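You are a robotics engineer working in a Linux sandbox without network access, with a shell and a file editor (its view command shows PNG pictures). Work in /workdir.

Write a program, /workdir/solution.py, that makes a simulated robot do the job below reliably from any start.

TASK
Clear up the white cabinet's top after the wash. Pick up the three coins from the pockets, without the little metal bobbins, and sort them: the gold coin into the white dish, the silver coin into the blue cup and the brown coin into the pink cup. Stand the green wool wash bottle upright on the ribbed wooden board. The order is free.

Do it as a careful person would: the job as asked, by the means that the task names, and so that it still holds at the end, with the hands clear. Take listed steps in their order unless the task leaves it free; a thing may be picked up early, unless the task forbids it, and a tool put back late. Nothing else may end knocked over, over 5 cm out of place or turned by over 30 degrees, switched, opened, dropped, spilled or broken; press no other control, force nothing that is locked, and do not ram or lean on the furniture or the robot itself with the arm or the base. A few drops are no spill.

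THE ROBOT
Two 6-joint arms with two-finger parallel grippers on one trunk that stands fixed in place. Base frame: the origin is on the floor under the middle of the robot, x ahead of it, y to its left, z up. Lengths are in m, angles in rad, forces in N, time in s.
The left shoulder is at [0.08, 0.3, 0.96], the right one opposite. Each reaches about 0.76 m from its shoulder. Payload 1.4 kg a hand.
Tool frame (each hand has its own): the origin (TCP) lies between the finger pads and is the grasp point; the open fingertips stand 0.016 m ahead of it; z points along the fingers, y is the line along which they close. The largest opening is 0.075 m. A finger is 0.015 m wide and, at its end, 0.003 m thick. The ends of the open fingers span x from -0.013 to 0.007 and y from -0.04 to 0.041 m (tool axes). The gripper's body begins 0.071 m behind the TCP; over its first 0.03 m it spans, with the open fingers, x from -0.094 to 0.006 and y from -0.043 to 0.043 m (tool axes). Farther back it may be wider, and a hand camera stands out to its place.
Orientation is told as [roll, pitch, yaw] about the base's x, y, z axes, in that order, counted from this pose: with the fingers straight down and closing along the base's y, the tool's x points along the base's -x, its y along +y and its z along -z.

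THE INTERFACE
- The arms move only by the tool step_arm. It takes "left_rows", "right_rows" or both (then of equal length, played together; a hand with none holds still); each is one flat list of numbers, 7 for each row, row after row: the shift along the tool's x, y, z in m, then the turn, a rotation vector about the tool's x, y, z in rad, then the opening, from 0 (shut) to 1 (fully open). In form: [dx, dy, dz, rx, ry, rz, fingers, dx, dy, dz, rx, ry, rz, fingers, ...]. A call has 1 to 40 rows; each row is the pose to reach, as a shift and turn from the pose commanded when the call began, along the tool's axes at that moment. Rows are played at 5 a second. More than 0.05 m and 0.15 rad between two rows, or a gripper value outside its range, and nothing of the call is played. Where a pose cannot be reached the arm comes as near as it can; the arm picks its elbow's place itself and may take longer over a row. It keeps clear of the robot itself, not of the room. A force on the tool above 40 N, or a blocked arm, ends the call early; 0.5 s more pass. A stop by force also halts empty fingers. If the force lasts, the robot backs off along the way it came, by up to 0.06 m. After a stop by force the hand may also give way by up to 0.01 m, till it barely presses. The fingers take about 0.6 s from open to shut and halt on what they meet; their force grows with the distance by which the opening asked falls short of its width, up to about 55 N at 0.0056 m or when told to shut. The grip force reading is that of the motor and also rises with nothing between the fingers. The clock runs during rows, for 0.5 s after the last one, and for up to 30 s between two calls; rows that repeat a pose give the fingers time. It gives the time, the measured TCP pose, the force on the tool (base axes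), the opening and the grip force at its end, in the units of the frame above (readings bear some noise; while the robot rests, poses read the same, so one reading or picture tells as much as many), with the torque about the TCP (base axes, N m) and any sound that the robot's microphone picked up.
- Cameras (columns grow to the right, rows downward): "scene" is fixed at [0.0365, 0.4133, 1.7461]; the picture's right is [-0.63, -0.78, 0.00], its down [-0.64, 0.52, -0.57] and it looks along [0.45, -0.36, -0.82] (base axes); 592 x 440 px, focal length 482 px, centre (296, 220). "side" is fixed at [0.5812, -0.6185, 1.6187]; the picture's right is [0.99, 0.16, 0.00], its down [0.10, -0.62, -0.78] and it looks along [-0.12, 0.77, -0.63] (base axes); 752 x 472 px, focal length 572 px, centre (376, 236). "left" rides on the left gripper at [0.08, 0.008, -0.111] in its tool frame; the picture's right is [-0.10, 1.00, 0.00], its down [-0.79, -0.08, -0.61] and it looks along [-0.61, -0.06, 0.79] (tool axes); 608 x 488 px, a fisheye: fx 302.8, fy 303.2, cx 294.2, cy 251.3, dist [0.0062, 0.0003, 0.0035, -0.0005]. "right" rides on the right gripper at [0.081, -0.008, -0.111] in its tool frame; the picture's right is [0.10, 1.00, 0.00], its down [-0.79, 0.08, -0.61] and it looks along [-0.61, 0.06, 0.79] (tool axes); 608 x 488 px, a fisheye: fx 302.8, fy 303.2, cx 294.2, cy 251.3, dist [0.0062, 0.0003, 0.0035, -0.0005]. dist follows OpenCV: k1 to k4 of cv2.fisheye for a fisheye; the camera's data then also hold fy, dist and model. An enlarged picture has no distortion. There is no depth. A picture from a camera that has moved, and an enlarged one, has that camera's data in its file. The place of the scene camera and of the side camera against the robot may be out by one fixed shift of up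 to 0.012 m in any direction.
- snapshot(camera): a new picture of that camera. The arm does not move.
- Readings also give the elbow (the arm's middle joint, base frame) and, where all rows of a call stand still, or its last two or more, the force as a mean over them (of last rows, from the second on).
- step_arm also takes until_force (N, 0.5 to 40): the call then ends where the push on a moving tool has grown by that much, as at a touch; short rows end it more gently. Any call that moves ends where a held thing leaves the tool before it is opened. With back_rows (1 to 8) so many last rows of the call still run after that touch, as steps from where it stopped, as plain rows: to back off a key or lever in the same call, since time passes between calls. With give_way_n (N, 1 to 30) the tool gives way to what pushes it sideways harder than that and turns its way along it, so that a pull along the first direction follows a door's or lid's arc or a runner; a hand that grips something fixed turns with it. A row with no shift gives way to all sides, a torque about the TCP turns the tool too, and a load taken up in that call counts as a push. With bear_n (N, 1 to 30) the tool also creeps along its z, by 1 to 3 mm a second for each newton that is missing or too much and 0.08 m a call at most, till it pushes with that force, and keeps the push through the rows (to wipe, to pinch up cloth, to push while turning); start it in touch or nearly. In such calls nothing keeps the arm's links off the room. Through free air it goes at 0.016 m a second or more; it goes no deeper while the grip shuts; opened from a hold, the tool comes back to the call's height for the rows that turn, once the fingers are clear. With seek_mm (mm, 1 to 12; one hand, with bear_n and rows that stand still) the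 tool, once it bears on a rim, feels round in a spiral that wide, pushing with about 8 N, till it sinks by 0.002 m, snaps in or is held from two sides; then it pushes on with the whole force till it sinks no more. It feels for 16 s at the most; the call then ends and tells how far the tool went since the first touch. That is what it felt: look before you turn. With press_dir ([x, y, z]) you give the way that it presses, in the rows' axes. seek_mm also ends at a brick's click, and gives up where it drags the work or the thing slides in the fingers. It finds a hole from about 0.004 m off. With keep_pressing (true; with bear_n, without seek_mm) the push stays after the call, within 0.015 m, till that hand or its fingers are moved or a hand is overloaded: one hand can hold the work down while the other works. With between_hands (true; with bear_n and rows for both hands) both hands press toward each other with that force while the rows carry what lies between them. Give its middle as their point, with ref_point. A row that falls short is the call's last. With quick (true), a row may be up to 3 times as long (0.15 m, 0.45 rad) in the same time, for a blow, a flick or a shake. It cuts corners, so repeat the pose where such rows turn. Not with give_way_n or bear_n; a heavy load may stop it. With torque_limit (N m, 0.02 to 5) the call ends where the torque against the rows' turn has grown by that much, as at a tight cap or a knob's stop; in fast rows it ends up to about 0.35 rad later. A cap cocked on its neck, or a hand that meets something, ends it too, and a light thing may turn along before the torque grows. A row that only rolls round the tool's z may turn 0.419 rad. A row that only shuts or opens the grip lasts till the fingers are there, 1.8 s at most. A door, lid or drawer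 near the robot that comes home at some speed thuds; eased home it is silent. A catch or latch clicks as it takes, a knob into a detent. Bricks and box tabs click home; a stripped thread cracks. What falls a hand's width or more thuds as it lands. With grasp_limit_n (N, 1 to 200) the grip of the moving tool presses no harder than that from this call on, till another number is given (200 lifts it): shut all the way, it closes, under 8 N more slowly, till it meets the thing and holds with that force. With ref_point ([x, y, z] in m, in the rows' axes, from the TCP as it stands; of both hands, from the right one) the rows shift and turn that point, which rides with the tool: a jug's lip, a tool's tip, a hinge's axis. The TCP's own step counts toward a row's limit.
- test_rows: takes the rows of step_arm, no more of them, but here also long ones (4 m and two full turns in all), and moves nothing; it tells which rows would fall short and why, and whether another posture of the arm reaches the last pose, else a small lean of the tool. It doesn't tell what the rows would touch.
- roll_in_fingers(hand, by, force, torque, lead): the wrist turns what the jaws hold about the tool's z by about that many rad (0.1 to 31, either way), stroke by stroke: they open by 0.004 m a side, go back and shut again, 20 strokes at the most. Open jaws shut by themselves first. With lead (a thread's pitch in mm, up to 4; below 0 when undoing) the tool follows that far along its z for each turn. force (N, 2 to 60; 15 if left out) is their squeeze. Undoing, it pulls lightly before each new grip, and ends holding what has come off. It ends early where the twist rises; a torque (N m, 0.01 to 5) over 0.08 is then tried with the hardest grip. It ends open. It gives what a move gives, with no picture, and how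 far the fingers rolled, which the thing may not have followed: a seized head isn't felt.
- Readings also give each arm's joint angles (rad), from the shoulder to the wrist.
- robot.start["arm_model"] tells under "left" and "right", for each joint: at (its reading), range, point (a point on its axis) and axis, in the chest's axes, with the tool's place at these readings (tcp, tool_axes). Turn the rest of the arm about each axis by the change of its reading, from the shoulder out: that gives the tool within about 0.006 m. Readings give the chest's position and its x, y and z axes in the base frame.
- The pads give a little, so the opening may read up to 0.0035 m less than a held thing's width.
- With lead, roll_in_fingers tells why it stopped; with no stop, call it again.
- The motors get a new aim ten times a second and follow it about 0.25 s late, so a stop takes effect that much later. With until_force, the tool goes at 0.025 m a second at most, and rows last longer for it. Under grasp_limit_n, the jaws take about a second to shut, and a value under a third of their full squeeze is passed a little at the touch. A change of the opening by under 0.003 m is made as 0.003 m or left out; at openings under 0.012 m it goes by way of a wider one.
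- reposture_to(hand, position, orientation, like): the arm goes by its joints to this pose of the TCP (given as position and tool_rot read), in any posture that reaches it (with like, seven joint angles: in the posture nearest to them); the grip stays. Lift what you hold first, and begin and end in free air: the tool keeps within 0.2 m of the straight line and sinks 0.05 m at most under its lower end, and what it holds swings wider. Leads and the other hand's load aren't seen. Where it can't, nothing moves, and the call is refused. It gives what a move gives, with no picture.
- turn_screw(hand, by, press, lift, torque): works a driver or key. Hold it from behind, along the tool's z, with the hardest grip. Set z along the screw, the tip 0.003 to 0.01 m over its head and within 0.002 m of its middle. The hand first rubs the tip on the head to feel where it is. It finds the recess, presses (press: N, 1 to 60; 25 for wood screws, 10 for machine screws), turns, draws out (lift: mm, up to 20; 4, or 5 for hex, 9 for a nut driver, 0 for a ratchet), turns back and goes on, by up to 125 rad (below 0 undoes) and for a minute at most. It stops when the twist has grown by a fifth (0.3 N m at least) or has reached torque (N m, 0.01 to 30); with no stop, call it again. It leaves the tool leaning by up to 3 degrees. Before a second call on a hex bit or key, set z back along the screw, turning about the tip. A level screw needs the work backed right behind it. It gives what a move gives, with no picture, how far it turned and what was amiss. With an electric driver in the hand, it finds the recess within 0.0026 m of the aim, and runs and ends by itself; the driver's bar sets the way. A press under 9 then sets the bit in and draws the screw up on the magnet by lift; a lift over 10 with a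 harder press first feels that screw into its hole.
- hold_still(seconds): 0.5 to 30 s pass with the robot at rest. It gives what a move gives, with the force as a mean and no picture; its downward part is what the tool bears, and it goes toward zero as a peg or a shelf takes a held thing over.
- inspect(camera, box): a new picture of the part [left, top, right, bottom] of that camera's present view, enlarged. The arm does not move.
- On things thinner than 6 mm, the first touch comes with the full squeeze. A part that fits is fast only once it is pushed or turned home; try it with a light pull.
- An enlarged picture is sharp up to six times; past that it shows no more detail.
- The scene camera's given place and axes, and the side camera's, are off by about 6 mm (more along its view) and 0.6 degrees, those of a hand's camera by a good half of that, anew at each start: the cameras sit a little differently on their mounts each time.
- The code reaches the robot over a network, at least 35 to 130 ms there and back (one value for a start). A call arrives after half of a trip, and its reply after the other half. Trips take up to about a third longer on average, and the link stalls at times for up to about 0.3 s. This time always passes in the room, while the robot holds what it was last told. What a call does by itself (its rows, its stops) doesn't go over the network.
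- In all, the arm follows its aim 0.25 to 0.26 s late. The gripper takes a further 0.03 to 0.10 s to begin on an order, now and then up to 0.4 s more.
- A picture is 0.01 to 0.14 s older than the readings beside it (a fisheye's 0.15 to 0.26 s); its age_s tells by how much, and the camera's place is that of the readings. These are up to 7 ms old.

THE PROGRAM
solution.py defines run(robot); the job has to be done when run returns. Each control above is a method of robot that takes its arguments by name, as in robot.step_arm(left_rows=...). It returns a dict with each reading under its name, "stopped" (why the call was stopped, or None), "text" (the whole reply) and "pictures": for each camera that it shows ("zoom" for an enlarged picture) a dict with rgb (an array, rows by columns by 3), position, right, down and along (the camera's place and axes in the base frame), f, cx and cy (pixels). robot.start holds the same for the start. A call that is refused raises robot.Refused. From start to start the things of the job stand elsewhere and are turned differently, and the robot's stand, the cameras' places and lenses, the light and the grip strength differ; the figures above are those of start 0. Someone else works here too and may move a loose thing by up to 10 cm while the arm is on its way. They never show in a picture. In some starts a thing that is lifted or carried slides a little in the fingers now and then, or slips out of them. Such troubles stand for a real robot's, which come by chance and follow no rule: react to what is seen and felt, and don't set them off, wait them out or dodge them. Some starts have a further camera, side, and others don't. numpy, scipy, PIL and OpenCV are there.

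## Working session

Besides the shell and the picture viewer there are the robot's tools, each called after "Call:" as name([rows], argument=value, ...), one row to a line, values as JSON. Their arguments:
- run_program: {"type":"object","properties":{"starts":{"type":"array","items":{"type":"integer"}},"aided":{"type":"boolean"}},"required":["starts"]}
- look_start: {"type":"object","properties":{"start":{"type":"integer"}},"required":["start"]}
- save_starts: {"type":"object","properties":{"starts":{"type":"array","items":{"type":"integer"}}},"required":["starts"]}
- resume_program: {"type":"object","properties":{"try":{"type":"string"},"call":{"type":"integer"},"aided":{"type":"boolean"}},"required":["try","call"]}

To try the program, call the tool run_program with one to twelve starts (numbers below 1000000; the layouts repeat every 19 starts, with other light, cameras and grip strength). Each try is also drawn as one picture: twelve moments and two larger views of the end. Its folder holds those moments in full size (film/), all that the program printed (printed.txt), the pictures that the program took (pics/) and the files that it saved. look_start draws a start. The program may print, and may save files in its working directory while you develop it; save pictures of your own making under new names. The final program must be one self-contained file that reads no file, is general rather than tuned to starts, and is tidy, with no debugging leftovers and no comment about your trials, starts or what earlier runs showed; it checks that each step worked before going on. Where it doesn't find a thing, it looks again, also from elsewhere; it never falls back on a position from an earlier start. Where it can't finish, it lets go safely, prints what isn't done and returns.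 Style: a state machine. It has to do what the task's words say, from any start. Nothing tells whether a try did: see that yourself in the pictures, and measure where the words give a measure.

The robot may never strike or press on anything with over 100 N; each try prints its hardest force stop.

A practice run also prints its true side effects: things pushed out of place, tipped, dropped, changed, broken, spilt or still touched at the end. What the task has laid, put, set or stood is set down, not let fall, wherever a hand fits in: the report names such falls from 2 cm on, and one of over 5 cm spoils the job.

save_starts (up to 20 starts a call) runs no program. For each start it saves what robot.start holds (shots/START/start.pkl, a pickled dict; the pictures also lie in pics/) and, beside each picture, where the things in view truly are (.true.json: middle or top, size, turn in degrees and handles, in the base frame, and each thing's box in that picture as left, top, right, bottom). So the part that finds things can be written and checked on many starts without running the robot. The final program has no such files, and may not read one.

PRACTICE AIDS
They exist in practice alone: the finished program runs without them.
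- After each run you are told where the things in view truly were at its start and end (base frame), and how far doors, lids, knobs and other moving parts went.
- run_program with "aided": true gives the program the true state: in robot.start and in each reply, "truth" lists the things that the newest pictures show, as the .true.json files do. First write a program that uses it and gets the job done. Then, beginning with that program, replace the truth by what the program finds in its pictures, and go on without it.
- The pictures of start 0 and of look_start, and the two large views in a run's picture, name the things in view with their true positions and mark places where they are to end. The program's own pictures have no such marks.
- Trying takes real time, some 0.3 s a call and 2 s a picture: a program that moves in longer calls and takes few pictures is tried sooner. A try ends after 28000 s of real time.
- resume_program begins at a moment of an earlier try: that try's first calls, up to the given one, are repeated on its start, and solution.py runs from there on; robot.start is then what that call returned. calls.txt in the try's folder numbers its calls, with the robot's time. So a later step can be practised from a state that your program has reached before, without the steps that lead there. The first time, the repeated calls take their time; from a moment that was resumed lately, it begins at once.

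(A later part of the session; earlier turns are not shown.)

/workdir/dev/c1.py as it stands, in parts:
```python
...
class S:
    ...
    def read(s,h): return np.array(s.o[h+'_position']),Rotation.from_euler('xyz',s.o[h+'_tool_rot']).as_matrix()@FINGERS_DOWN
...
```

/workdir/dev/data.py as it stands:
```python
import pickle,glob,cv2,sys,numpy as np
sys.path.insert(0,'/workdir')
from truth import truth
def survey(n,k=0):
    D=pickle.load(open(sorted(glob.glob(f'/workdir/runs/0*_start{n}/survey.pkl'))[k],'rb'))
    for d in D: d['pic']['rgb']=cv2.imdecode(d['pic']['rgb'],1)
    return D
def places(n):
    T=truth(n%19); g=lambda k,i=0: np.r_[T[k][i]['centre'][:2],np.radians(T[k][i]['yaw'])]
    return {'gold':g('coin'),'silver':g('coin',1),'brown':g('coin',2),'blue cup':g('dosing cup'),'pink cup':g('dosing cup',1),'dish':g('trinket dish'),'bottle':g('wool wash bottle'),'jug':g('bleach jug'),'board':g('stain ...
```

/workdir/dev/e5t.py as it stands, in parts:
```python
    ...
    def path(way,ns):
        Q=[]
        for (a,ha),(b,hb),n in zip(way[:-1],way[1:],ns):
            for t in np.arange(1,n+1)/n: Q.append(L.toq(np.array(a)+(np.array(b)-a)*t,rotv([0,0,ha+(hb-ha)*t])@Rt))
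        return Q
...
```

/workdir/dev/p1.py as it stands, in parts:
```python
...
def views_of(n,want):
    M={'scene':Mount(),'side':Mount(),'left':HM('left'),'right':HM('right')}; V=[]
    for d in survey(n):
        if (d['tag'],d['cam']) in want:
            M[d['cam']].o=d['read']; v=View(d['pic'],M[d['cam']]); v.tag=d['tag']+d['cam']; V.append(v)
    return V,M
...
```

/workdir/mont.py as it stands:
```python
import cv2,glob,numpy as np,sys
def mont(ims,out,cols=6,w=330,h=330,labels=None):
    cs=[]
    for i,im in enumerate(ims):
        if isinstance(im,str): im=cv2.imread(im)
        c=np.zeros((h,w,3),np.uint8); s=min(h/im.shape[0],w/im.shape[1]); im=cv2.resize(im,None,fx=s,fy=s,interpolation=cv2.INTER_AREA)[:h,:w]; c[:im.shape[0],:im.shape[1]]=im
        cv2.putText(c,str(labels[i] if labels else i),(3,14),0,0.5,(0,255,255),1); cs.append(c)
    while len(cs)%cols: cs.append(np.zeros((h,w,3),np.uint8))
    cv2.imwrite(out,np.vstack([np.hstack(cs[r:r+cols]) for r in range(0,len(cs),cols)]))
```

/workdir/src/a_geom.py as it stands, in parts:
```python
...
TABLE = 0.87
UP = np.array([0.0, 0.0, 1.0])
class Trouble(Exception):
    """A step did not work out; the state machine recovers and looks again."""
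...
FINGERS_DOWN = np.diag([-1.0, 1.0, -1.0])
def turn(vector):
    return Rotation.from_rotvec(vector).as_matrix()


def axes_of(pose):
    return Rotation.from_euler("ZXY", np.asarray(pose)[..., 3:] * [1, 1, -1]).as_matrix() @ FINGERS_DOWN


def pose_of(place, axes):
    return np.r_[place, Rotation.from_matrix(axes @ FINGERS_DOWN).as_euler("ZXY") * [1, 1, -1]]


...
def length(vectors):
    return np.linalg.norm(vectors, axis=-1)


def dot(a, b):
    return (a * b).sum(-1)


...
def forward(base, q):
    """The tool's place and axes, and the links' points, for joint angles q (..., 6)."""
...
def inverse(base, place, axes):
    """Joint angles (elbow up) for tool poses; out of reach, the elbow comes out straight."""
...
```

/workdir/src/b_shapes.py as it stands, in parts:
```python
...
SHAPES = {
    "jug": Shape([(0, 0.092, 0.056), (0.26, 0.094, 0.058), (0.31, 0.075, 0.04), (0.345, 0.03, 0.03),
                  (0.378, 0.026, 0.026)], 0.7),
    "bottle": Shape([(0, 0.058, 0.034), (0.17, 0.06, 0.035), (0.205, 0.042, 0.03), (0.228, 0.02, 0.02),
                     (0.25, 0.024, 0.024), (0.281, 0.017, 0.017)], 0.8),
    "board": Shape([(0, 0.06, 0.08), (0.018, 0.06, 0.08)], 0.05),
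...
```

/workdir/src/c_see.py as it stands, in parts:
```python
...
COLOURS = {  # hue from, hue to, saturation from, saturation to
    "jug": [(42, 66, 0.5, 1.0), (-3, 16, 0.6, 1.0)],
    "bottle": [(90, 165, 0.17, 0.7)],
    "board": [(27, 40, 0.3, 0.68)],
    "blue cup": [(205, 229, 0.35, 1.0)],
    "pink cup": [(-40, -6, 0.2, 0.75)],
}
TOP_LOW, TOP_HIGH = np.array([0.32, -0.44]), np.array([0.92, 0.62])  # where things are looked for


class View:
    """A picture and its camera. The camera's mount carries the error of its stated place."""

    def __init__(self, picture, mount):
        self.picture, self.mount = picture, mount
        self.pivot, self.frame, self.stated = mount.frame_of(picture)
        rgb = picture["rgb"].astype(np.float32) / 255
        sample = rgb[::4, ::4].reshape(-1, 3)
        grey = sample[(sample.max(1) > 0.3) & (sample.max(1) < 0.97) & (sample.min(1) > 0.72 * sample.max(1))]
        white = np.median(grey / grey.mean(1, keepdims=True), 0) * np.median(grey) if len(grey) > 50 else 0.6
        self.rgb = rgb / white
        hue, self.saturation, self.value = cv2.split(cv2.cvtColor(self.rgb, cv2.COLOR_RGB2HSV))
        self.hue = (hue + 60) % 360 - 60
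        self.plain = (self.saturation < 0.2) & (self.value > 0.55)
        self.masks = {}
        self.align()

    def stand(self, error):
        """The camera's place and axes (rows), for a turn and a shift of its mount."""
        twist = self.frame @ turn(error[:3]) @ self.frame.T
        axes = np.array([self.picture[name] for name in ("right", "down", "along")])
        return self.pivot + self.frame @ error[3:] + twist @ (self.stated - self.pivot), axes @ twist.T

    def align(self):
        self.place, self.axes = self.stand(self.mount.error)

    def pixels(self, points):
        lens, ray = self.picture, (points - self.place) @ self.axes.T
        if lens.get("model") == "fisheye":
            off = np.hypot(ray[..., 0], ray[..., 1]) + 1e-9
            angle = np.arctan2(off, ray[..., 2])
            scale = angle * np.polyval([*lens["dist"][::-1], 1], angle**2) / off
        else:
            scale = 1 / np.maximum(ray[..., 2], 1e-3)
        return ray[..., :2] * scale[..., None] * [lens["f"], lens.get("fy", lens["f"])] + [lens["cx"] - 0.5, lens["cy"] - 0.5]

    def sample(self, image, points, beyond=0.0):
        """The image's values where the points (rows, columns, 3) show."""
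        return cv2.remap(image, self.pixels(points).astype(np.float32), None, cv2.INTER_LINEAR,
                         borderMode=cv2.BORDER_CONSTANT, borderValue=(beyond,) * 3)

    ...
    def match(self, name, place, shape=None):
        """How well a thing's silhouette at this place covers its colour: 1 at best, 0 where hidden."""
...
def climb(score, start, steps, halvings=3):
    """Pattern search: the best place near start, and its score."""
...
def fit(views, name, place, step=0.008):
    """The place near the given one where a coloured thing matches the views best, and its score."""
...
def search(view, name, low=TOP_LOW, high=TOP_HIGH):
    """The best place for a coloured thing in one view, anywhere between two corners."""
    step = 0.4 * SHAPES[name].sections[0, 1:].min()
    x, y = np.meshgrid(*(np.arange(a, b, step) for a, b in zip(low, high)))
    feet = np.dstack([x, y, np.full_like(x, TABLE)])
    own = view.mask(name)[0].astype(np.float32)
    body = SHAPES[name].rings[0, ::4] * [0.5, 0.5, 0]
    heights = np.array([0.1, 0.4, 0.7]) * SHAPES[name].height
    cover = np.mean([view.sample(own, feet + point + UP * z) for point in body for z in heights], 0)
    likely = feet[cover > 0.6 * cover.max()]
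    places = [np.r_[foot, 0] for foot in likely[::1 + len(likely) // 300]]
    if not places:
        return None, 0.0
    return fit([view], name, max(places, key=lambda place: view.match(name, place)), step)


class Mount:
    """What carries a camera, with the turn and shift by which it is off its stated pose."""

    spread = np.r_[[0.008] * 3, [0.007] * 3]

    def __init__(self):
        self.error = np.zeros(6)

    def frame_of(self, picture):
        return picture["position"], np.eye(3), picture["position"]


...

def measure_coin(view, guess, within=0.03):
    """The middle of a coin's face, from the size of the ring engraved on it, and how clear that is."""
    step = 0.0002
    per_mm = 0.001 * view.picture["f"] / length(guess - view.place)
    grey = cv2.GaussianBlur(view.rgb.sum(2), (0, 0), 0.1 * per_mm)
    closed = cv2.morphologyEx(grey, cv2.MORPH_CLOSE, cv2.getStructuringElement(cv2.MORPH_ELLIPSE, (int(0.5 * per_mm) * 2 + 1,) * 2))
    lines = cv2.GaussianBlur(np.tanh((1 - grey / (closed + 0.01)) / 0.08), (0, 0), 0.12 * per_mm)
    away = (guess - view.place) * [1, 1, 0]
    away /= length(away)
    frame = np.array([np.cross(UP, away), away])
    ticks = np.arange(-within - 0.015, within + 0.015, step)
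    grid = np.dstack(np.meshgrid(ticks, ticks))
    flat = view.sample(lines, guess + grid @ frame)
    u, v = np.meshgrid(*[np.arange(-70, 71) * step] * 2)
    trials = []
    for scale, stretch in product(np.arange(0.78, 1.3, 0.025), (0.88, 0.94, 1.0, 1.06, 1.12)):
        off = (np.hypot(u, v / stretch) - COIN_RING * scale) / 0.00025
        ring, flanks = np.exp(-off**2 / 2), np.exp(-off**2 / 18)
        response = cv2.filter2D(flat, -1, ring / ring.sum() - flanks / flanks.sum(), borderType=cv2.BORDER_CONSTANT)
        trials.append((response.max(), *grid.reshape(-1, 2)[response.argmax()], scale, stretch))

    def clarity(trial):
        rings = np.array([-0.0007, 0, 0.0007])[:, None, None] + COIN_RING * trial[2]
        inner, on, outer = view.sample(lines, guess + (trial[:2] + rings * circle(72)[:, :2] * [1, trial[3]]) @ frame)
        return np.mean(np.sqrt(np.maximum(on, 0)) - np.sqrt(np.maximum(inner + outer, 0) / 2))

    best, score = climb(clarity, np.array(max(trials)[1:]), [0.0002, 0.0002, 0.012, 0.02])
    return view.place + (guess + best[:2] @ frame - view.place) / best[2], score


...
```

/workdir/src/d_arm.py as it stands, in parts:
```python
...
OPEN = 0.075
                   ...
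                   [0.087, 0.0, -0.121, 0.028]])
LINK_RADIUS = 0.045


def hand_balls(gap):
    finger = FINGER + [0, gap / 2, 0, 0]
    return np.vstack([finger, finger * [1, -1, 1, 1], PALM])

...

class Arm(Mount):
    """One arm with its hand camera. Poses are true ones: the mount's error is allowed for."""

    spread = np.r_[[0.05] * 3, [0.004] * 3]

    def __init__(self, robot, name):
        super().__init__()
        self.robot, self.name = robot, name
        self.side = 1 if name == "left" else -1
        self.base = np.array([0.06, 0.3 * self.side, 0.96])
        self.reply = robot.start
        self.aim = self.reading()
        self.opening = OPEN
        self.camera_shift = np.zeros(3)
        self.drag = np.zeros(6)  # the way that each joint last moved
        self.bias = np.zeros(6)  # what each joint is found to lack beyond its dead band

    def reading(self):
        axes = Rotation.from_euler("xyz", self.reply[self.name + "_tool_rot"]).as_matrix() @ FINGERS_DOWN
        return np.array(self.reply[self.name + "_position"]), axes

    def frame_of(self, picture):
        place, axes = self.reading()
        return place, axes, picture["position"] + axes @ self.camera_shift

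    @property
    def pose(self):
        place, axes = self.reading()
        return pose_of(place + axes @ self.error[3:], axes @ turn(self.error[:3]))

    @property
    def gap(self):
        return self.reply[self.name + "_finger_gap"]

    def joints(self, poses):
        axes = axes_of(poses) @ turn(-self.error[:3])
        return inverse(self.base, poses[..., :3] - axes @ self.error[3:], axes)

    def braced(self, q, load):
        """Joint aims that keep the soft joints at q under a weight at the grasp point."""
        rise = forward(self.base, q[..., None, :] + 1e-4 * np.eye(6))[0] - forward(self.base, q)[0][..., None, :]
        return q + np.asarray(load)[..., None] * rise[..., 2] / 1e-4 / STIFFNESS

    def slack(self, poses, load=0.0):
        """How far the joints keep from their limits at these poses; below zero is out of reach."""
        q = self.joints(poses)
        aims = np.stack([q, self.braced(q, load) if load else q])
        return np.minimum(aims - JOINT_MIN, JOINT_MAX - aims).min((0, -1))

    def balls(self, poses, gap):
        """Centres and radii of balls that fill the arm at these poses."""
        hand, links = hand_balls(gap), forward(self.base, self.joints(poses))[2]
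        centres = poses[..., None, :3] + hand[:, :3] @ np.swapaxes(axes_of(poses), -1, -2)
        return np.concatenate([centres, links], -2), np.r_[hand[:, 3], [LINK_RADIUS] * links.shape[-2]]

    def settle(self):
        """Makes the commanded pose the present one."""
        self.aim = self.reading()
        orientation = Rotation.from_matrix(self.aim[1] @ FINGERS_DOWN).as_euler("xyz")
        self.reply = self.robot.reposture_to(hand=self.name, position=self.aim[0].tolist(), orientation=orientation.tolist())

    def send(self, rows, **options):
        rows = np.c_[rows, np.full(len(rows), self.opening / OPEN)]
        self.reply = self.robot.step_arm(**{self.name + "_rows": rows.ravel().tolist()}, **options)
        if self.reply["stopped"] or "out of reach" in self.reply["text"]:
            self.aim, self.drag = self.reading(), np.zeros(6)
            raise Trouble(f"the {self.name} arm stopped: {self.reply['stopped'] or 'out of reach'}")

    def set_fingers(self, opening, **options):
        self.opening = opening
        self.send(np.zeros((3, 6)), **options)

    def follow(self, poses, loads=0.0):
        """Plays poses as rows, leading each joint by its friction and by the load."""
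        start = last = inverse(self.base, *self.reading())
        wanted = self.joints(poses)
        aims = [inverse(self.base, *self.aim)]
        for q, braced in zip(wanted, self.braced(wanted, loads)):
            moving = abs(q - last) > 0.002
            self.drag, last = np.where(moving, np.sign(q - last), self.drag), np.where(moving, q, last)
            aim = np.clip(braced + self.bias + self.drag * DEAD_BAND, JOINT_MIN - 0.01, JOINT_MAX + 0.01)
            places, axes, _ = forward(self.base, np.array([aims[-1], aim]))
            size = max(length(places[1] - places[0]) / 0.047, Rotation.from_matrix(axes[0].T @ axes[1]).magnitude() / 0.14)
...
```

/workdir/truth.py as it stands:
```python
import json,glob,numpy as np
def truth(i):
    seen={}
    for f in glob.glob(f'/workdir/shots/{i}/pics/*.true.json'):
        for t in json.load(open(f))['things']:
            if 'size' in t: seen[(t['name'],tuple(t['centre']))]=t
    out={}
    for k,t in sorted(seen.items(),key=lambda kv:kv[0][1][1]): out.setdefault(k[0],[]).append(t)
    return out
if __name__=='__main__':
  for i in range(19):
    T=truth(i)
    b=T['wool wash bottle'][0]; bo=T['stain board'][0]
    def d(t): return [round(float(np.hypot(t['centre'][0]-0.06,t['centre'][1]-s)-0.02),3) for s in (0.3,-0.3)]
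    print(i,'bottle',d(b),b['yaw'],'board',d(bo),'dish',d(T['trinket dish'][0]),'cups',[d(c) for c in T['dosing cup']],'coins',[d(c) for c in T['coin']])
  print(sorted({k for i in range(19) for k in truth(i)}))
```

View /workdir/m0.png

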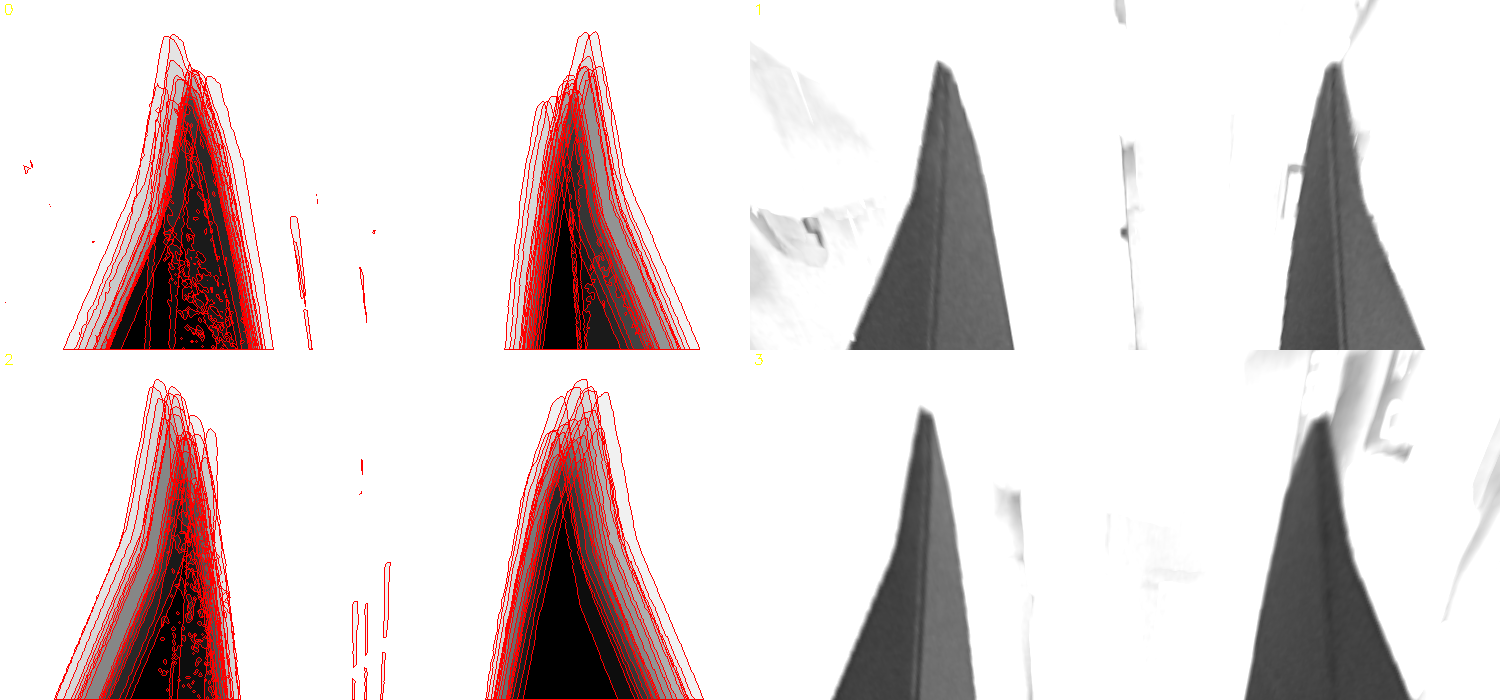

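```bash
cd /workdir && cat > dev/f2.py <<'E'
exec(open('dev/p1.py').read().split("if __name__")[0])
from mont import mont
VS=[]
for n in range(57,76):
    V,M=views_of(n,[(t,c) for t in'AB' for c in('left','right')])
    for h in('left','right'): VS.append([v for v in V if v.tag[1:]==h])
def img(vs,G,sh): return np.maximum(*[v.sample(v.rgb.max(2),v.pivot+(G-sh)@v.frame.T) for v in vs])
step=0.0002; y,z=np.meshgrid(np.arange(-0.06,0.06,step),np.arange(0.035,-0.02,-step)); G=np.dstack([0*y+0.006,y,z])
S=[]
for vs in VS:
    d=img(vs,G,0)<0.62; tips=[]
    for sl in(np.s_[:,:300],np.s_[:,300:]):
        lab,k=ndimage.label(ndimage.binary_opening(d[sl],iterations=2)); big=lab==np.argmax(np.bincount(lab.ravel())[1:])+1; top=np.argmax(big.any(1)); tips.append([0.006,y[sl][top+2][big[top+2]].mean(),z[top,0]])
    v=vs[0]; c=(v.place-v.pivot)@v.frame; rays=np.array(tips)-c; rays/=length(rays)[:,None]; A=np.array([[0.006,-0.039,0.016],[0.006,0.039,0.016]])
    r=least_squares(lambda s:np.cross(A-c-s,rays).ravel()*1000,np.zeros(3)); S.append((r.x,r.cost))
good=[i for i,s in enumerate(S) if s[1]<0.1]; print(len(good),np.mean([S[i][0] for i in good],0)*1000,np.std([S[i][0] for i in good],0)*1000)
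out=[]
for hand in(0,1):
  for sg in(-1,1):
    x,z2=np.meshgrid(np.arange(-0.04,0.02,step),np.arange(0.02,-0.03,-step)); Gi=np.dstack([x,0*x+sg*0.0375,z2])
    y2,z2=np.meshgrid(np.arange(0.03,0.06,step),np.arange(0.02,-0.03,-step)); Go=np.dstack([0*y2+0.006,sg*y2,z2])
    mi=np.mean([img(VS[i],Gi,S[i][0])<0.62 for i in good if i%2==hand],0); mo=np.mean([img(VS[i],Go,S[i][0])<0.62 for i in good if i%2==hand],0)
    out+=[cv2.cvtColor((255-m*255).astype(np.uint8),8) for m in(mi,mo)]
    rows=[25,30,40,50,70,100,125,150,200]
    print('z',z2[rows,0]*1000); print(' inner x',np.array([x[0,np.argmax(mi[r]>0.5)] for r in rows])*1000); print(' outer y',np.array([y2[0,::-1][np.argmax(mo[r,::-1]>0.5)] for r in rows])*1000)
mont(out,'m0.png',4,300,250)
E
python dev/f2.py
```

```text
36 [ 0.23 -0.64  1.59] [3.68 2.24 3.51]
z [ 15.  14.  12.  10.   6.   0.  -5. -10. -20.]
 inner x [ -6.   -6.6  -8.6 -10.4 -13.8 -18.8 -22.4 -26.  -32.4]
 outer y [39.8 40.  40.4 40.8 41.4 42.4 43.4 44.4 48.2]
z [ 15.  14.  12.  10.   6.   0.  -5. -10. -20.]
 inner x [ -3.8  -5.2  -7.   -9.6 -12.8 -17.2 -20.  -22.8 -28.6]
 outer y [40.  40.2 40.6 40.8 41.6 42.8 43.6 44.4 48.4]
z [ 15.  14.  12.  10.   6.   0.  -5. -10. -20.]
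 inner x [ -5.2  -6.   -7.8  -9.8 -13.2 -18.  -21.2 -24.  -29.6]
 outer y [40.  40.2 40.4 40.8 41.6 42.6 43.6 44.6 48.6]
z [ 15.  14.  12.  10.   6.   0.  -5. -10. -20.]
 inner x [ -5.4  -6.2  -7.8 -10.  -13.6 -18.2 -21.6 -25.  -31.2]
 outer y [40.  40.2 40.6 40.8 41.6 42.6 43.4 44.4 48.4]
```

```bash
cd /workdir && cp -r src src_old && python - <<'E'
s=open('src/c_see.py').read()
old=s[s.index('class View:'):s.index('    def pixels(self')]
new='''class View:
    """A picture and its camera. The camera's mount carries the error of its stated place."""

    def __init__(self, picture, mount):
        self.picture, self.mount, self.stated = picture, mount, mount.stated(picture)
        rgb = picture["rgb"].astype(np.float32) / 255
        sample = rgb[::4, ::4].reshape(-1, 3)
        grey = sample[(sample.max(1) > 0.3) & (sample.max(1) < 0.97) & (sample.min(1) > 0.72 * sample.max(1))]
        white = np.median(grey / grey.mean(1, keepdims=True), 0) * np.median(grey) if len(grey) > 50 else 0.6
        self.rgb = rgb / white
        hue, self.saturation, self.value = cv2.split(cv2.cvtColor(self.rgb, cv2.COLOR_RGB2HSV))
        self.hue = (hue + 60) % 360 - 60
        self.plain = (self.saturation < 0.2) & (self.value > 0.55)
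        self.masks = {}
        self.align()

    def align(self):
        self.place, self.axes = self.mount.stand(self.stated, self.mount.error)

'''
s=s.replace(old,new)
old=s[s.index('class Mount:'):s.index('def measure_coin')]
new='''def camera_axes(picture):
    return np.array([picture["right"], picture["down"], picture["along"]])


class Mount:
    """What carries a fixed camera; its error is the turn and shift by which that is off its stated pose."""

    spread = np.r_[[0.007] * 3, [0.006] * 3]

    def __init__(self):
        self.error = np.zeros_like(self.spread)

    def stated(self, picture):
        return np.array(picture["position"]), camera_axes(picture)

    def stand(self, stated, error):
        """The camera's true place and axes (rows)."""
        return stated[0] + error[3:], stated[1] @ turn(error[:3])


def adjust(sightings):
    """Corrects the mounts so that the sightings (view, name, point) of each thing agree; gives the things' x, y."""
    views = list(dict.fromkeys(view for view, _, _ in sightings))
    mounts = list(dict.fromkeys(view.mount for view in views))
    spots = {name: point[:2] for _, name, point in sightings}
    seer, seen = np.array([(views.index(view), list(spots).index(name)) for view, name, _ in sightings]).T
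    rays = np.array([view.axes @ (point - view.place) for view, _, point in sightings])
    heights = [point[2] for _, _, point in sightings]
    doubt = np.array([DOUBT.get(name, 0.0015) for _, name, _ in sightings])
    cuts = np.cumsum([len(mount.error) for mount in mounts])

    def misfit(unknown):
        *errors, xy = np.split(unknown, cuts)
        places, axes = map(np.array, zip(*(view.mount.stand(view.stated, errors[mounts.index(view.mount)]) for view in views)))
        ray = dot(axes[seer], (np.c_[xy.reshape(-1, 2)[seen], heights] - places[seer])[:, None])
        miss = (ray - rays * (length(ray) / length(rays))[:, None]) / doubt[:, None]
        miss /= (1 + dot(miss, miss)[:, None] / 4)**0.35
        return np.concatenate([miss.ravel(), *(error / mount.spread for error, mount in zip(errors, mounts))])

    start = np.concatenate([*(mount.error for mount in mounts), *spots.values()])
    *errors, xy = np.split(least_squares(misfit, start, x_scale=0.01, ftol=1e-3, max_nfev=30).x, cuts)
    for mount, error in zip(mounts, errors):
        mount.error = error
    for view in views:
        view.align()
    return dict(zip(spots, xy.reshape(-1, 2)))


def edge_contrast(view, image, line, reach):
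    """How much brighter the image is just outside a convex outline (points in order) than just inside."""
    corners = view.pixels(line)
    runs = np.diff(corners, axis=0)
    normals = runs[:, ::-1] * [1, -1] / (length(runs)[:, None] + 1e-9)
    normals *= np.sign(dot(normals, corners[1:] - corners.mean(0)).sum())
    points = corners[:-1] + runs * np.linspace(0.1, 0.9, 5)[:, None, None]
    outside, inside = (cv2.remap(image, (points + normals * side).astype(np.float32), None, cv2.INTER_LINEAR) for side in (reach, -reach))
    return np.mean(outside - inside)


'''
s=s.replace(old,new)
s=s.replace('''TOP_LOW, TOP_HIGH''','''DOUBT = {"jug": 0.005, "bottle": 0.004, "board": 0.002}  # how far a sighting may be off
TOP_LOW, TOP_HIGH''',1)
open('src/c_see.py','w').write(s)

s=open('src/d_arm.py').read()
old=s[s.index('class Arm(Mount):'):s.index('    def braced(')]
new='''class Arm(Mount):
    """One arm with its hand camera. Poses are true ones: the error of its readings is allowed for.

    That error is an offset of each joint, and a shift of the whole arm beyond the one that
    makes up for those offsets in the posture in which the arm starts.
    """

    spread = np.array([0.008, 0.01, 0.01, 0.06, 0.025, 0.045, 0.003, 0.003, 0.003])

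    def __init__(self, robot, name):
        super().__init__()
        self.robot, self.name = robot, name
        self.side = 1 if name == "left" else -1
        self.base = np.array([0.06, 0.3 * self.side, 0.96])
        self.reply = robot.start
        self.aim = self.home = place, axes = self.reading()
        self.home_angles = self.angles
        picture = robot.start["pictures"][name]
        self.camera_place, self.camera_axes = (picture["position"] - place) @ axes, camera_axes(picture) @ axes
        self.camera_shift = np.zeros(3)
        self.opening = OPEN
        self.drag = np.zeros(6)  # the way that each joint last moved
        self.bias = np.zeros(6)  # what each joint is found to lack beyond its dead band

    def reading(self):
        axes = Rotation.from_euler("xyz", self.reply[self.name + "_tool_rot"]).as_matrix() @ FINGERS_DOWN
        return np.array(self.reply[self.name + "_position"]), axes

    @property
    def angles(self):
        return inverse(self.base, *self.reading())

    @property
    def gap(self):
        return self.reply[self.name + "_finger_gap"]

    def shift(self, error):
        return self.home[0] - forward(self.base, self.home_angles + error[:6])[0] + error[6:]

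    def true_tool(self, q, error):
        return forward(self.base + self.shift(error), q + error[:6])

    @property
    def pose(self):
        return pose_of(*self.true_tool(self.angles, self.error)[:2])

    def stated(self, picture):
        axes = camera_axes(picture).T @ self.camera_axes
        return inverse(self.base, picture["position"] - axes @ self.camera_place, axes)

    def stand(self, stated, error):
        place, axes, _ = self.true_tool(stated, error)
        return place + axes @ (self.camera_place + self.camera_shift), self.camera_axes @ axes.T

    def locate_camera(self, views):
        """Finds where the camera sits on the hand, from the open fingers' outline in its views."""
        place, axes, _ = self.true_tool(views[0].stated, self.error)
        light = np.clip(np.max([view.value for view in views], 0), 0.35, 0.8)

        def score(shift, reach):
            return sum(edge_contrast(views[0], light, place + (FINGER_OUTLINE * [1, side, 1] - shift) @ axes.T, reach) for side in (1, -1))

        coarse = max(np.array(list(product(np.linspace(-0.009, 0.009, 7), repeat=3))), key=lambda shift: score(shift, 5))
        sight = self.camera_place / length(self.camera_place)
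        frame = np.array([sight, [0, 1, 0], np.cross(sight, [0, 1, 0])])
        found = climb(lambda shift: score(shift @ frame, 4), frame @ coarse, [0.003, 0.001, 0.001], 1)[0]
        self.camera_shift += climb(lambda shift: score(shift @ frame, 1.2), found, [0.001, 0.0004, 0.0004])[0] @ frame
        for view in views:
            view.align()

    def joints(self, poses):
        """The joints' readings at true poses."""
        return inverse(self.base + self.shift(self.error), poses[..., :3], axes_of(poses)) - self.error[:6]

'''
s=s.replace(old,new)
s=s.replace("LINK_RADIUS = 0.045\n",'''LINK_RADIUS = 0.045
FINGER_OUTLINE = np.array([  # an open finger as the hand's camera sees it: out along its back, home along its pad
    [0.006, 0.0444, -0.01], [0.006, 0.0426, 0.0], [0.006, 0.0414, 0.006], [0.006, 0.0402, 0.014], [0.006, 0.0397, 0.0155],
    [0.006, 0.0387, 0.016], [0.0, 0.0375, 0.016], [-0.006, 0.0375, 0.014], [-0.0134, 0.0375, 0.006], [-0.018, 0.0375, 0.0],
    [-0.0245, 0.0375, -0.01]])
''')
open('src/d_arm.py','w').write(s)
E
cat > dev/lib.py <<'E'
import sys,time,glob,types; sys.path.insert(0,'/workdir/dev'); sys.path.insert(0,'/workdir')
for f in sorted(glob.glob('/workdir/src/[a-z]_*.py')): exec(compile(open(f).read(),f,'exec'))
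from data import *
from mont import mont
np.set_printoptions(suppress=True,precision=2,linewidth=220)
HOME=lambda s:{'position':[0.305,0.3*s,0.886],'tool_rot':[0,0,0]}
def rig(n,want):
    D=survey(n); M={'scene':Mount(),'side':Mount()}
    for h,s in(('left',1),('right',-1)):
        d=[x for x in D if x['cam']==h and x['tag']=='A'][0]
        A=M[h]=Arm(types.SimpleNamespace(start=dict(d['read'],pictures={h:d['pic']})),h)
        A.home=(np.array([0.305,0.3*s,0.886]),FINGERS_DOWN); A.home_angles=inverse(A.base,*A.home)
    V=[]
    for d in D:
        if d['tag']+d['cam'] in want: v=View(d['pic'],M[d['cam']]); v.tag=d['tag']+d['cam']; V.append(v)
    return V,M
E
cat > dev/f3.py <<'E'
exec(open('dev/lib.py').read())
S=[];ims=[]
for n in range(57,76):
    V,M=rig(n,['Aleft','Bleft','Aright','Bright']); o=''
    for h in('left','right'):
        vs=[v for v in V if v.mount is M[h]]; t=time.time(); r=[]
        for use in(vs[:1],vs[1:],vs):
            M[h].camera_shift=np.zeros(3); [v.align() for v in vs]; M[h].locate_camera(use); r.append(M[h].camera_shift*1000)
        S.append(r[-1]); o+=f' {h} {r[-1]} {r[0]-r[-1]} {r[1]-r[-1]}'
        v=vs[0]; p,ax,_=M[h].true_tool(v.stated,M[h].error); im=cv2.resize(v.picture['rgb'][...,::-1],None,fx=3,fy=3,interpolation=cv2.INTER_CUBIC)
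        for s in(1,-1): cv2.polylines(im,[((v.pixels(p+FINGER_OUTLINE*[1,s,1]@ax.T)+0.5)*3-0.5).round().astype(np.int32)],False,(0,0,255),1)
        c=(v.pixels(p)*3).astype(int); ims.append(im[c[1]-110:c[1]+90,c[0]-330:c[0]+330])
    print(n,o,round(time.time()-t,1))
print(np.mean(S,0),np.std(S,0)); mont(ims[8:26],'m0.png',3,660,200)
E
python dev/f3.py
```

```text
57  left [ 0.39 -2.56 -0.65] [0.   0.05 0.  ] [-0.04  0.   -0.03] right [-0.74  0.58  1.08] [ 0.03  0.03 -0.29] [-0.04 -0.05 -0.03] 0.3
58  left [ 1.81  0.57 -0.23] [-0.15 -0.01  0.2 ] [-0.08  0.05 -0.06] right [-5.44  1.84  1.91] [0. 0. 0.] [ 0.03 -0.01 -0.13] 0.2
59  left [-1.79 -4.64  3.45] [-0.07 -0.01  0.1 ] [-0.06  0.12 -0.34] right [-0.86  1.99  2.79] [-0.05 -0.   -0.05] [-0.03 -0.   -0.1 ] 0.2
60  left [-3.52 -1.42  4.84] [ 0.06  0.06 -0.26] [-0.03  0.08 -0.64] right [-3.64 -1.11  4.58] [-0.11  0.06  0.07] [0. 0. 0.] 0.3
61  left [-4.32 -2.42  1.34] [-0.07 -0.04 -0.21] [ 0.03  0.01 -0.13] right [-1.16  3.02 -1.47] [-0.11  0.    0.  ] [ 0.03 -0.01 -0.13] 0.2
62  left [-3.37  1.35  9.16] [-0.01  0.01 -0.16] [ 0.02  0.06 -0.29] right [ 0.52 -0.63  3.73] [-0.06  0.    0.01] [-0.04  0.   -0.03] 0.3
63  left [-4.33 -0.68  1.1 ] [-0.01  0.01 -0.16] [-0.02  0.   -0.08] right [ 4.59  0.44 -5.84] [ 0.07 -0.06 -0.26] [-0.08  0.05 -0.06] 0.2
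64  left [ 0.73 -0.53  5.36] [-0.03  0.   -0.11] [-0.    0.02 -0.4 ] right [ 0.59 -6.11  1.51] [-0.01 -0.01 -0.16] [-0.16  0.05 -0.12] 0.2
65  left [ 2.52 -5.05 -2.35] [ 0.06  0.01 -0.26] [-0.08  0.   -0.06] right [-0.09 -1.62  4.07] [0.04 0.05 0.03] [-0.01  0.04 -0.16] 0.2
66  left [-0.72 -3.21  1.77] [-0.11 -0.01  0.07] [-0.07 -0.01  0.1 ] right [ 0.8  -2.79 -1.61] [-0.01 -0.06 -0.16] [-0.01 -0.07 -0.39] 0.2
67  left [ 3.51 -1.45 -3.62] [-0.01  0.06 -0.16] [-0.02 -0.03 -0.32] right [-3.24 -1.15  0.96] [-0.01 -0.01 -0.32] [0. 0. 0.] 0.2
68  left [ 0.22 -0.01  1.54] [-0. -0.  0.] [-0.02  0.06 -0.32] right [-7.36 -1.56  7.78] [-0.08  0.   -0.06] [-0.01 -0.01 -0.16] 0.2
69  left [ 1.19 -1.99  1.76] [-0.04  0.05 -0.03] [ 0.03  0.01 -0.13] right [-7.37  1.47  6.87] [-0.13  0.04 -0.33] [ 0.03 -0.01 -0.13] 0.3
70  left [ 5.42  1.54 -3.32] [ 0.06 -0.04 -0.09] [-0.11  0.04  0.07] right [5.12 0.71 5.05] [-0.09 -0.01 -0.22] [-0.02 -0.01 -0.32] 0.3
71  left [ 2.58 -0.86 -0.06] [0. 0. 0.] [-0.01  0.06 -0.16] right [ 5.72 -1.32 -6.11] [-0.04  0.   -0.03] [ 0.15 -0.04 -0.69] 0.2
72  left [ 6.38  2.36 -3.14] [-0.08  0.   -0.06] [-0.06  0.06 -0.35] right [3.7  0.34 0.57] [-0.17  0.01  0.09] [ 0.03 -0.01 -0.13] 0.2
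73  left [ 4.52  4.18 -0.72] [-0.11 -0.01  0.07] [-0.15 -0.06  0.04] right [ 4.54  1.28 -4.7 ] [-0.   -0.   -0.08] [ 0.03 -0.06 -0.2 ] 0.2
74  left [ 3.32 -0.08 -0.14] [0. 0. 0.] [-0.05  0.06 -0.19] right [-1.38  0.58 -3.38] [-0.07 -0.04  0.1 ] [ 0.03  0.04 -0.13] 0.3
75  left [-0.54 -2.59  1.44] [-0.04  0.   -0.03] [-0.19 -0.06  0.01] right [ 3.06 -4.19  3.5 ] [-0.08  0.   -0.06] [-0.04  0.   -0.03] 0.3
[ 0.3  -0.68  1.02] [3.57 2.24 3.57]
```

```bash
cd /workdir && python - <<'E'
s=open('src/c_see.py').read()
s=s.replace('''def camera_axes(picture):''','''def level_grid(low, high, step, z):
    x, y = np.meshgrid(*(np.arange(a, b, step) for a, b in zip(low, high)))
    return np.dstack([x, y, np.full_like(x, z)])


def ring_kernel(radius, width, step):
    """Weights that average over a ring, and the doubled angle round it."""
    u, v = np.meshgrid(*[np.arange(-int((radius + 3 * width) / step), int((radius + 3 * width) / step) + 1) * step] * 2)
    ring = np.exp(-((np.hypot(u, v) - radius) / width)**2 / 2)
    return ring / ring.sum(), 2 * np.arctan2(v, u)


def convolve(image, kernel):
    return cv2.filter2D(image, -1, kernel, borderType=cv2.BORDER_CONSTANT)


def dish_map(view, grid):
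    """For each point of a level grid, how much of the dish's rim and floor shows round it as an edge."""
    step, score = grid[0, 1, 0] - grid[0, 0, 0], 0.0
    shade = cv2.GaussianBlur(np.log(view.value + 0.02), (0, 0), 0.7)
    for height, radius, weight in ((0.024, 0.0545, 1.0), (0.007, 0.031, 0.5)):
        flat = cv2.GaussianBlur(view.sample(shade, grid + UP * height), (0, 0), 0.0012 / step)
        white = ndimage.binary_erosion(view.sample(view.plain.astype(np.float32), grid + UP * height) > 0.5, iterations=2)
        down, right = np.gradient(flat, step)
        energy = white / (right**2 + down**2 + 5.0**2)
        ring, angle = ring_kernel(radius, 0.0025, step)
        score += weight * (convolve((right**2 - down**2) * energy, ring * np.cos(angle))
                           + convolve(2 * right * down * energy, ring * np.sin(angle)))
    return score


def speck_map(view, grid):
    """For each point of a level grid, how clearly a lone dark speck of a coin's size stands there."""
    step, dark = grid[0, 1, 0] - grid[0, 0, 0], []
    for height in (0.0, 0.007, 0.014):
        flat = view.sample(view.rgb.min(2), grid + UP * height, beyond=1.0)
        ground = cv2.morphologyEx(cv2.blur(flat, (3, 3)), cv2.MORPH_CLOSE, np.ones((int(0.045 / step) | 1,) * 2))
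        dark.append(np.clip((1 - flat / (ground + 0.01)) / 0.4, 0, 1))
    return (convolve(dark[1], ring_kernel(0.004, 0.0035, step)[0])
            - 1.5 * convolve(np.minimum(dark[0], dark[2]), ring_kernel(0.02, 0.002, step)[0]))


def camera_axes(picture):''')
s=s.replace('''    x, y = np.meshgrid(*(np.arange(a, b, step) for a, b in zip(low, high)))
    feet = np.dstack([x, y, np.full_like(x, TABLE)])
''','''    feet = level_grid(low, high, step, TABLE)
''')
open('src/c_see.py','w').write(s)
E
cat > src/e_top.py <<'E'


# ------------------------------------------------------------------------------ the cabinet top

def middle(name, place):
    return place[:3] + UP * SHAPES[name].height / 2


class Top:
    """What is known of the things on the cabinet's top."""

    def __init__(self):
        self.places = {}

    def calibrate(self, views):
        """Finds the coloured things, and by them the errors of the arms and cameras."""
        def agrees(name, place, view, seen):
            a, b = middle(name, place) - view.place, middle(name, seen) - view.place
            return length(a / length(a) - b / length(b)) < 3.5 * view.mount.spread.max() + 0.03

        sightings = []
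        for name in COLOURS:
            finds = [find for find in ((view, *search(view, name)) for view in views) if find[2] > 0.3]
            groups = [[lead] + [find for find in finds if find is not lead and agrees(name, lead[1], *find[:2])] for lead in finds]
            group = max(groups, key=lambda group: sum(score for _, _, score in group), default=[])
            sightings += [(view, name, middle(name, place)) for view, place, _ in reversed(group)]
        for _ in range(3):
            if len({name for _, name, _ in sightings}) < 3:
                raise Trouble("too few things are in sight")
            spots, sightings = adjust(sightings), []
            for name, spot in spots.items():
                self.places[name] = fit(views, name, np.r_[spot, TABLE, 0], 0.004)[0]
                for view in views:
                    place, score = climb(lambda trial: view.match(name, trial), self.places[name], [0.004, 0.004, 0, 0])
                    if score > 0.55:
                        sightings.append((view, name, middle(name, place)))
E
cat > dev/g1.py <<'E'
exec(open('dev/lib.py').read())
want={'n':['Aleft','Bleft','Aright','Bright','Ascene'],'s':['Aleft','Bleft','Aright','Bright','Ascene','Aside']}[sys.argv[1]]
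out={}
for n in range(57,76):
    V,M=rig(n,want); T=places(n); t=time.time()
    for h in('left','right'): M[h].locate_camera([v for v in V if v.mount is M[h]])
    top=Top(); top.calibrate(V); t=time.time()-t
    out[n]=({k:m.error.copy() for k,m in M.items()},{h:M[h].camera_shift for h in('left','right')},top.places)
    est={h:M[h].error.copy() for h in('left','right')}
    print(n,'%.1fs'%t,' '.join('%s %s%s'%(k[:4],((p[:2]-T[k][:2])*1000).round().astype(int),'' if SHAPES[k].round else ' %d'%((np.degrees(p[3]-T[k][2])+90)%180-90)) for k,p in top.places.items()),'L',(est['left']*1000).round().astype(int),'R',(est['right']*1000).round().astype(int))
pickle.dump(out,open(f'/tmp/cal_{sys.argv[1]}.pkl','wb'))
E
(python dev/g1.py n > /tmp/n.txt &  python dev/g1.py s > /tmp/s.txt; wait); cat /tmp/n.txt; cut -c1-100 /tmp/s.txt
```

```text
57 2.4s jug [-6  8] -11 bott [-14   4] -11 boar [-10  -2] -1 blue [-13   0] pink [-14  -2] L [ -1  -3  -1 -28 -11  40   0  -1   0] R [  3   6   1  -8  14 -62   0   0  -2]
58 2.0s jug [-2  4] -8 bott [-13  -6] -9 boar [-4 -5] 0 blue [-6 -2] pink [-5 -4] L [-1  0  3 88  5 54  0  0  0] R [  2  10   4  -9 -22  13   0   0  -2]
59 2.2s jug [6 7] -16 bott [1 2] 23 boar [ 2 -3] 1 blue [-4 -1] pink [-1 -2] L [ -2   3   5  76   0 -30   0  -1  -1] R [ 2  6  2 42  2 25  0  0 -2]
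60 2.1s jug [3 6] -12 bott [ 0 -6] -16 boar [-4 -5] 1 blue [-4 -4] pink [-4 -5] L [  1   0   0  50 -16   5   0   0   0] R [ 4  9  3 43 -6 27  0 -1 -2]
61 2.4s jug [4 6] -13 bott [-5  1] 13 boar [-3 -3] 0 blue [-6 -2] pink [-7 -3] L [  1   0   0 -17 -12 -17   1   1   0] R [  1   7   0 -58  -7   6   0  -1  -1]
62 2.5s jug [2 5] -8 bott [-4  2] -26 boar [ 0 -3] 0 blue [-6 -3] pink [-3 -3] L [-1  3  2 49  7 35  0  1  0] R [ -4   6   0 -32 -19 -26   1  -1   0]
63 2.0s jug [5 7] -13 bott [0 3] -20 boar [2 0] 1 blue [1 0] pink [3 0] L [ -2   1   1  52  -6 -28   0   1  -2] R [ 0  5  4 33  1  5  1 -1 -1]
64 2.1s jug [9 9] -4 bott [14  3] 43 boar [ 3 -1] 0 blue [3 0] pink [ 3 -1] L [  1   4   3  67 -12  11   1   1   0] R [  2   3  -1  13 -18 -29  -1  -2  -1]
65 3.0s jug [1 5] -13 bott [-9 -5] -7 boar [-6 -4] 0 blue [-9 -2] pink [-9 -5] L [ -3   2   3 -46  20 -34   0   0  -1] R [  0  10   4  92  30 -33   1   0  -2]
66 2.0s jug [ 3 11] -8 bott [-3  5] 20 boar [-2 -2] 1 blue [-2  0] pink [-5 -1] L [  1  -2  -3 -40 -11   4   0   1  -1] R [  1   2   0  38  -7 -21   0  -2  -1]
67 2.2s jug [5 9] -8 bott [0 0] -3 boar [ 0 -2] 0 blue [-2 -1] pink [-2 -1] L [-2 -3  1 21 26 50  0  0 -1] R [  1   6   1 -19   8  -6   0   0  -1]
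68 3.1s jug [4 8] -15 bott [2 0] 0 boar [0 0] 0 blue [-2  0] pink [-2 -1] L [  0   2  -1  21 -28   1   0   2   0] R [  0   5   2  14 -18  34   0  -1  -1]
69 1.9s jug [6 4] -11 bott [ 2 -5] 10 boar [ 0 -7] 0 blue [-4 -4] pink [-3 -5] L [ -4   2   2 -69   3 -15   0  -1   0] R [ -5   7   1 -78   9  88   1   0   0]
70 2.1s jug [-2  5] -9 bott [-9  1] 13 boar [-5 -3] 0 blue [-7  1] pink [-6 -2] L [-2  3  3 47  8  6  0  0 -1] R [ -2   8   2  58  15 -27   1  -1   0]
71 2.0s jug [4 6] -11 bott [3 2] 17 boar [0 1] -1 blue [-1  0] pink [ 0 -1] L [ -4   3   1  10 -13  14   0   1  -1] R [  -1    6    2   -9   -4 -105    1    0    0]
72 2.5s jug [-4  2] -12 bott [-10   7] 57 boar [-4 -8] -1 blue [-10  -7] pink [-7 -7] L [ -2   2   3  -5 -15  -7   1   0  -1] R [ 1 10  3  8 24 93  0  0 -2]
73 2.8s jug [1 3] -11 bott [-7 -1] 1 boar [-1 -5] 0 blue [-2 -3] pink [-4 -3] L [-3  6  3 55 16  6  0  1 -2] R [  1   8   2  35  15 -62   1   0  -1]
74 3.4s jug [-8  3] -16 bott [-5 -2] -8 boar [-8 -4] 0 blue [-12   0] pink [-8 -2] L [-1  1  4 71 34 46  0 -1 -1] R [-1  9  2 10 -1 17  0  0 -1]
75 2.7s jug [5 8] -15 bott [-4  3] -18 boar [-2  1] 0 blue [-4  0] pink [-3 -1] L [  2   2   1 -15 -18 -40   1   1   0] R [  3   3   1  45 -13 -39  -1   0  -2]
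57 2.5s jug [-1 11] -11 bott [-7  7] -6 boar [-5  0] -1 blue [-7  3] pink [-8  1] L [  0  -2  -1 -32
58 2.6s jug [1 4] -8 bott [-7  1] 17 boar [-1 -4] -1 blue [-3 -3] pink [-2 -4] L [-1  1  2 83 10 61 
59 2.7s jug [4 6] -10 bott [-6 -1] 28 boar [ 0 -4] 0 blue [-5 -2] pink [-3 -2] L [ -2   4   5  77  -
60 2.7s jug [2 8] -13 bott [ 4 -3] -18 boar [-2 -3] 0 blue [-3 -2] pink [-4 -4] L [  1  -1  -1  51 -
61 3.3s jug [6 8] -13 bott [-1  2] 8 boar [ 2 -1] 0 blue [-1  1] pink [-1  1] L [  1   1   1 -20  -5
62 2.6s jug [0 5] -8 bott [-1  2] 13 boar [ 0 -1] 0 blue [-5 -1] pink [-2 -1] L [-1  4  2 48 10 34  
63 3.1s jug [5 7] -2 bott [4 2] -14 boar [ 3 -1] 0 blue [ 3 -1] pink [ 4 -1] L [ -1   2   1  50  -7 
64 2.6s jug [7 8] -4 bott [ 2 -4] -2 boar [ 2 -1] 0 blue [ 1 -1] pink [ 2 -2] L [  0   4   3  67 -12
65 2.8s jug [-1  5] -11 bott [-4 -2] -6 boar [-3 -1] 0 blue [-3  0] pink [-5 -1] L [ -2   3   3 -49 
66 3.7s jug [-1  8] -8 bott [-12   1] -9 boar [-4 -3] 0 blue [-7 -1] pink [-9 -3] L [  0  -1  -1 -39
67 4.7s jug [1 8] -8 bott [-4  0] -6 boar [-2 -2] 0 blue [-4 -1] pink [-4 -1] L [-3 -4  0 25 23 47 -
68 3.6s jug [2 6] -4 bott [2 0] 0 boar [-1  1] 0 blue [-2 -1] pink [-1 -2] L [  1   2   0  20 -28   
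69 4.0s jug [5 3] -11 bott [ 0 -5] 10 boar [-1 -8] 0 blue [-4 -5] pink [-4 -7] L [ -3   1   2 -68  -
70 4.7s jug [-2  7] -8 bott [-9  1] 13 boar [-3 -1] 0 blue [-6  1] pink [-5 -1] L [-1  3  2 46 10  6
71 2.2s jug [1 7] -4 bott [1 3] 16 boar [0 2] -1 blue [-1  1] pink [-2  0] L [ -3   4   2  13 -15   
72 2.1s jug [-2 -1] -5 bott [-5 -7] -4 boar [ -2 -10] -1 blue [-5 -8] pink [-4 -8] L [ -2   0   3  -
73 2.1s jug [0 4] -5 bott [-5 -1] 0 boar [ 1 -3] 0 blue [-1 -2] pink [-1 -2] L [-3  7  3 53 18  9  0
74 2.3s jug [0 4] -11 bott [-2 -4] -5 boar [-2 -4] 0 blue [-6 -1] pink [-3 -2] L [-2  3  4 62 38 49 
75 2.5s jug [3 6] -11 bott [-4  0] -6 boar [-1  0] 0 blue [-5 -2] pink [-4 -2] L [  1   4   2 -15 -2
```

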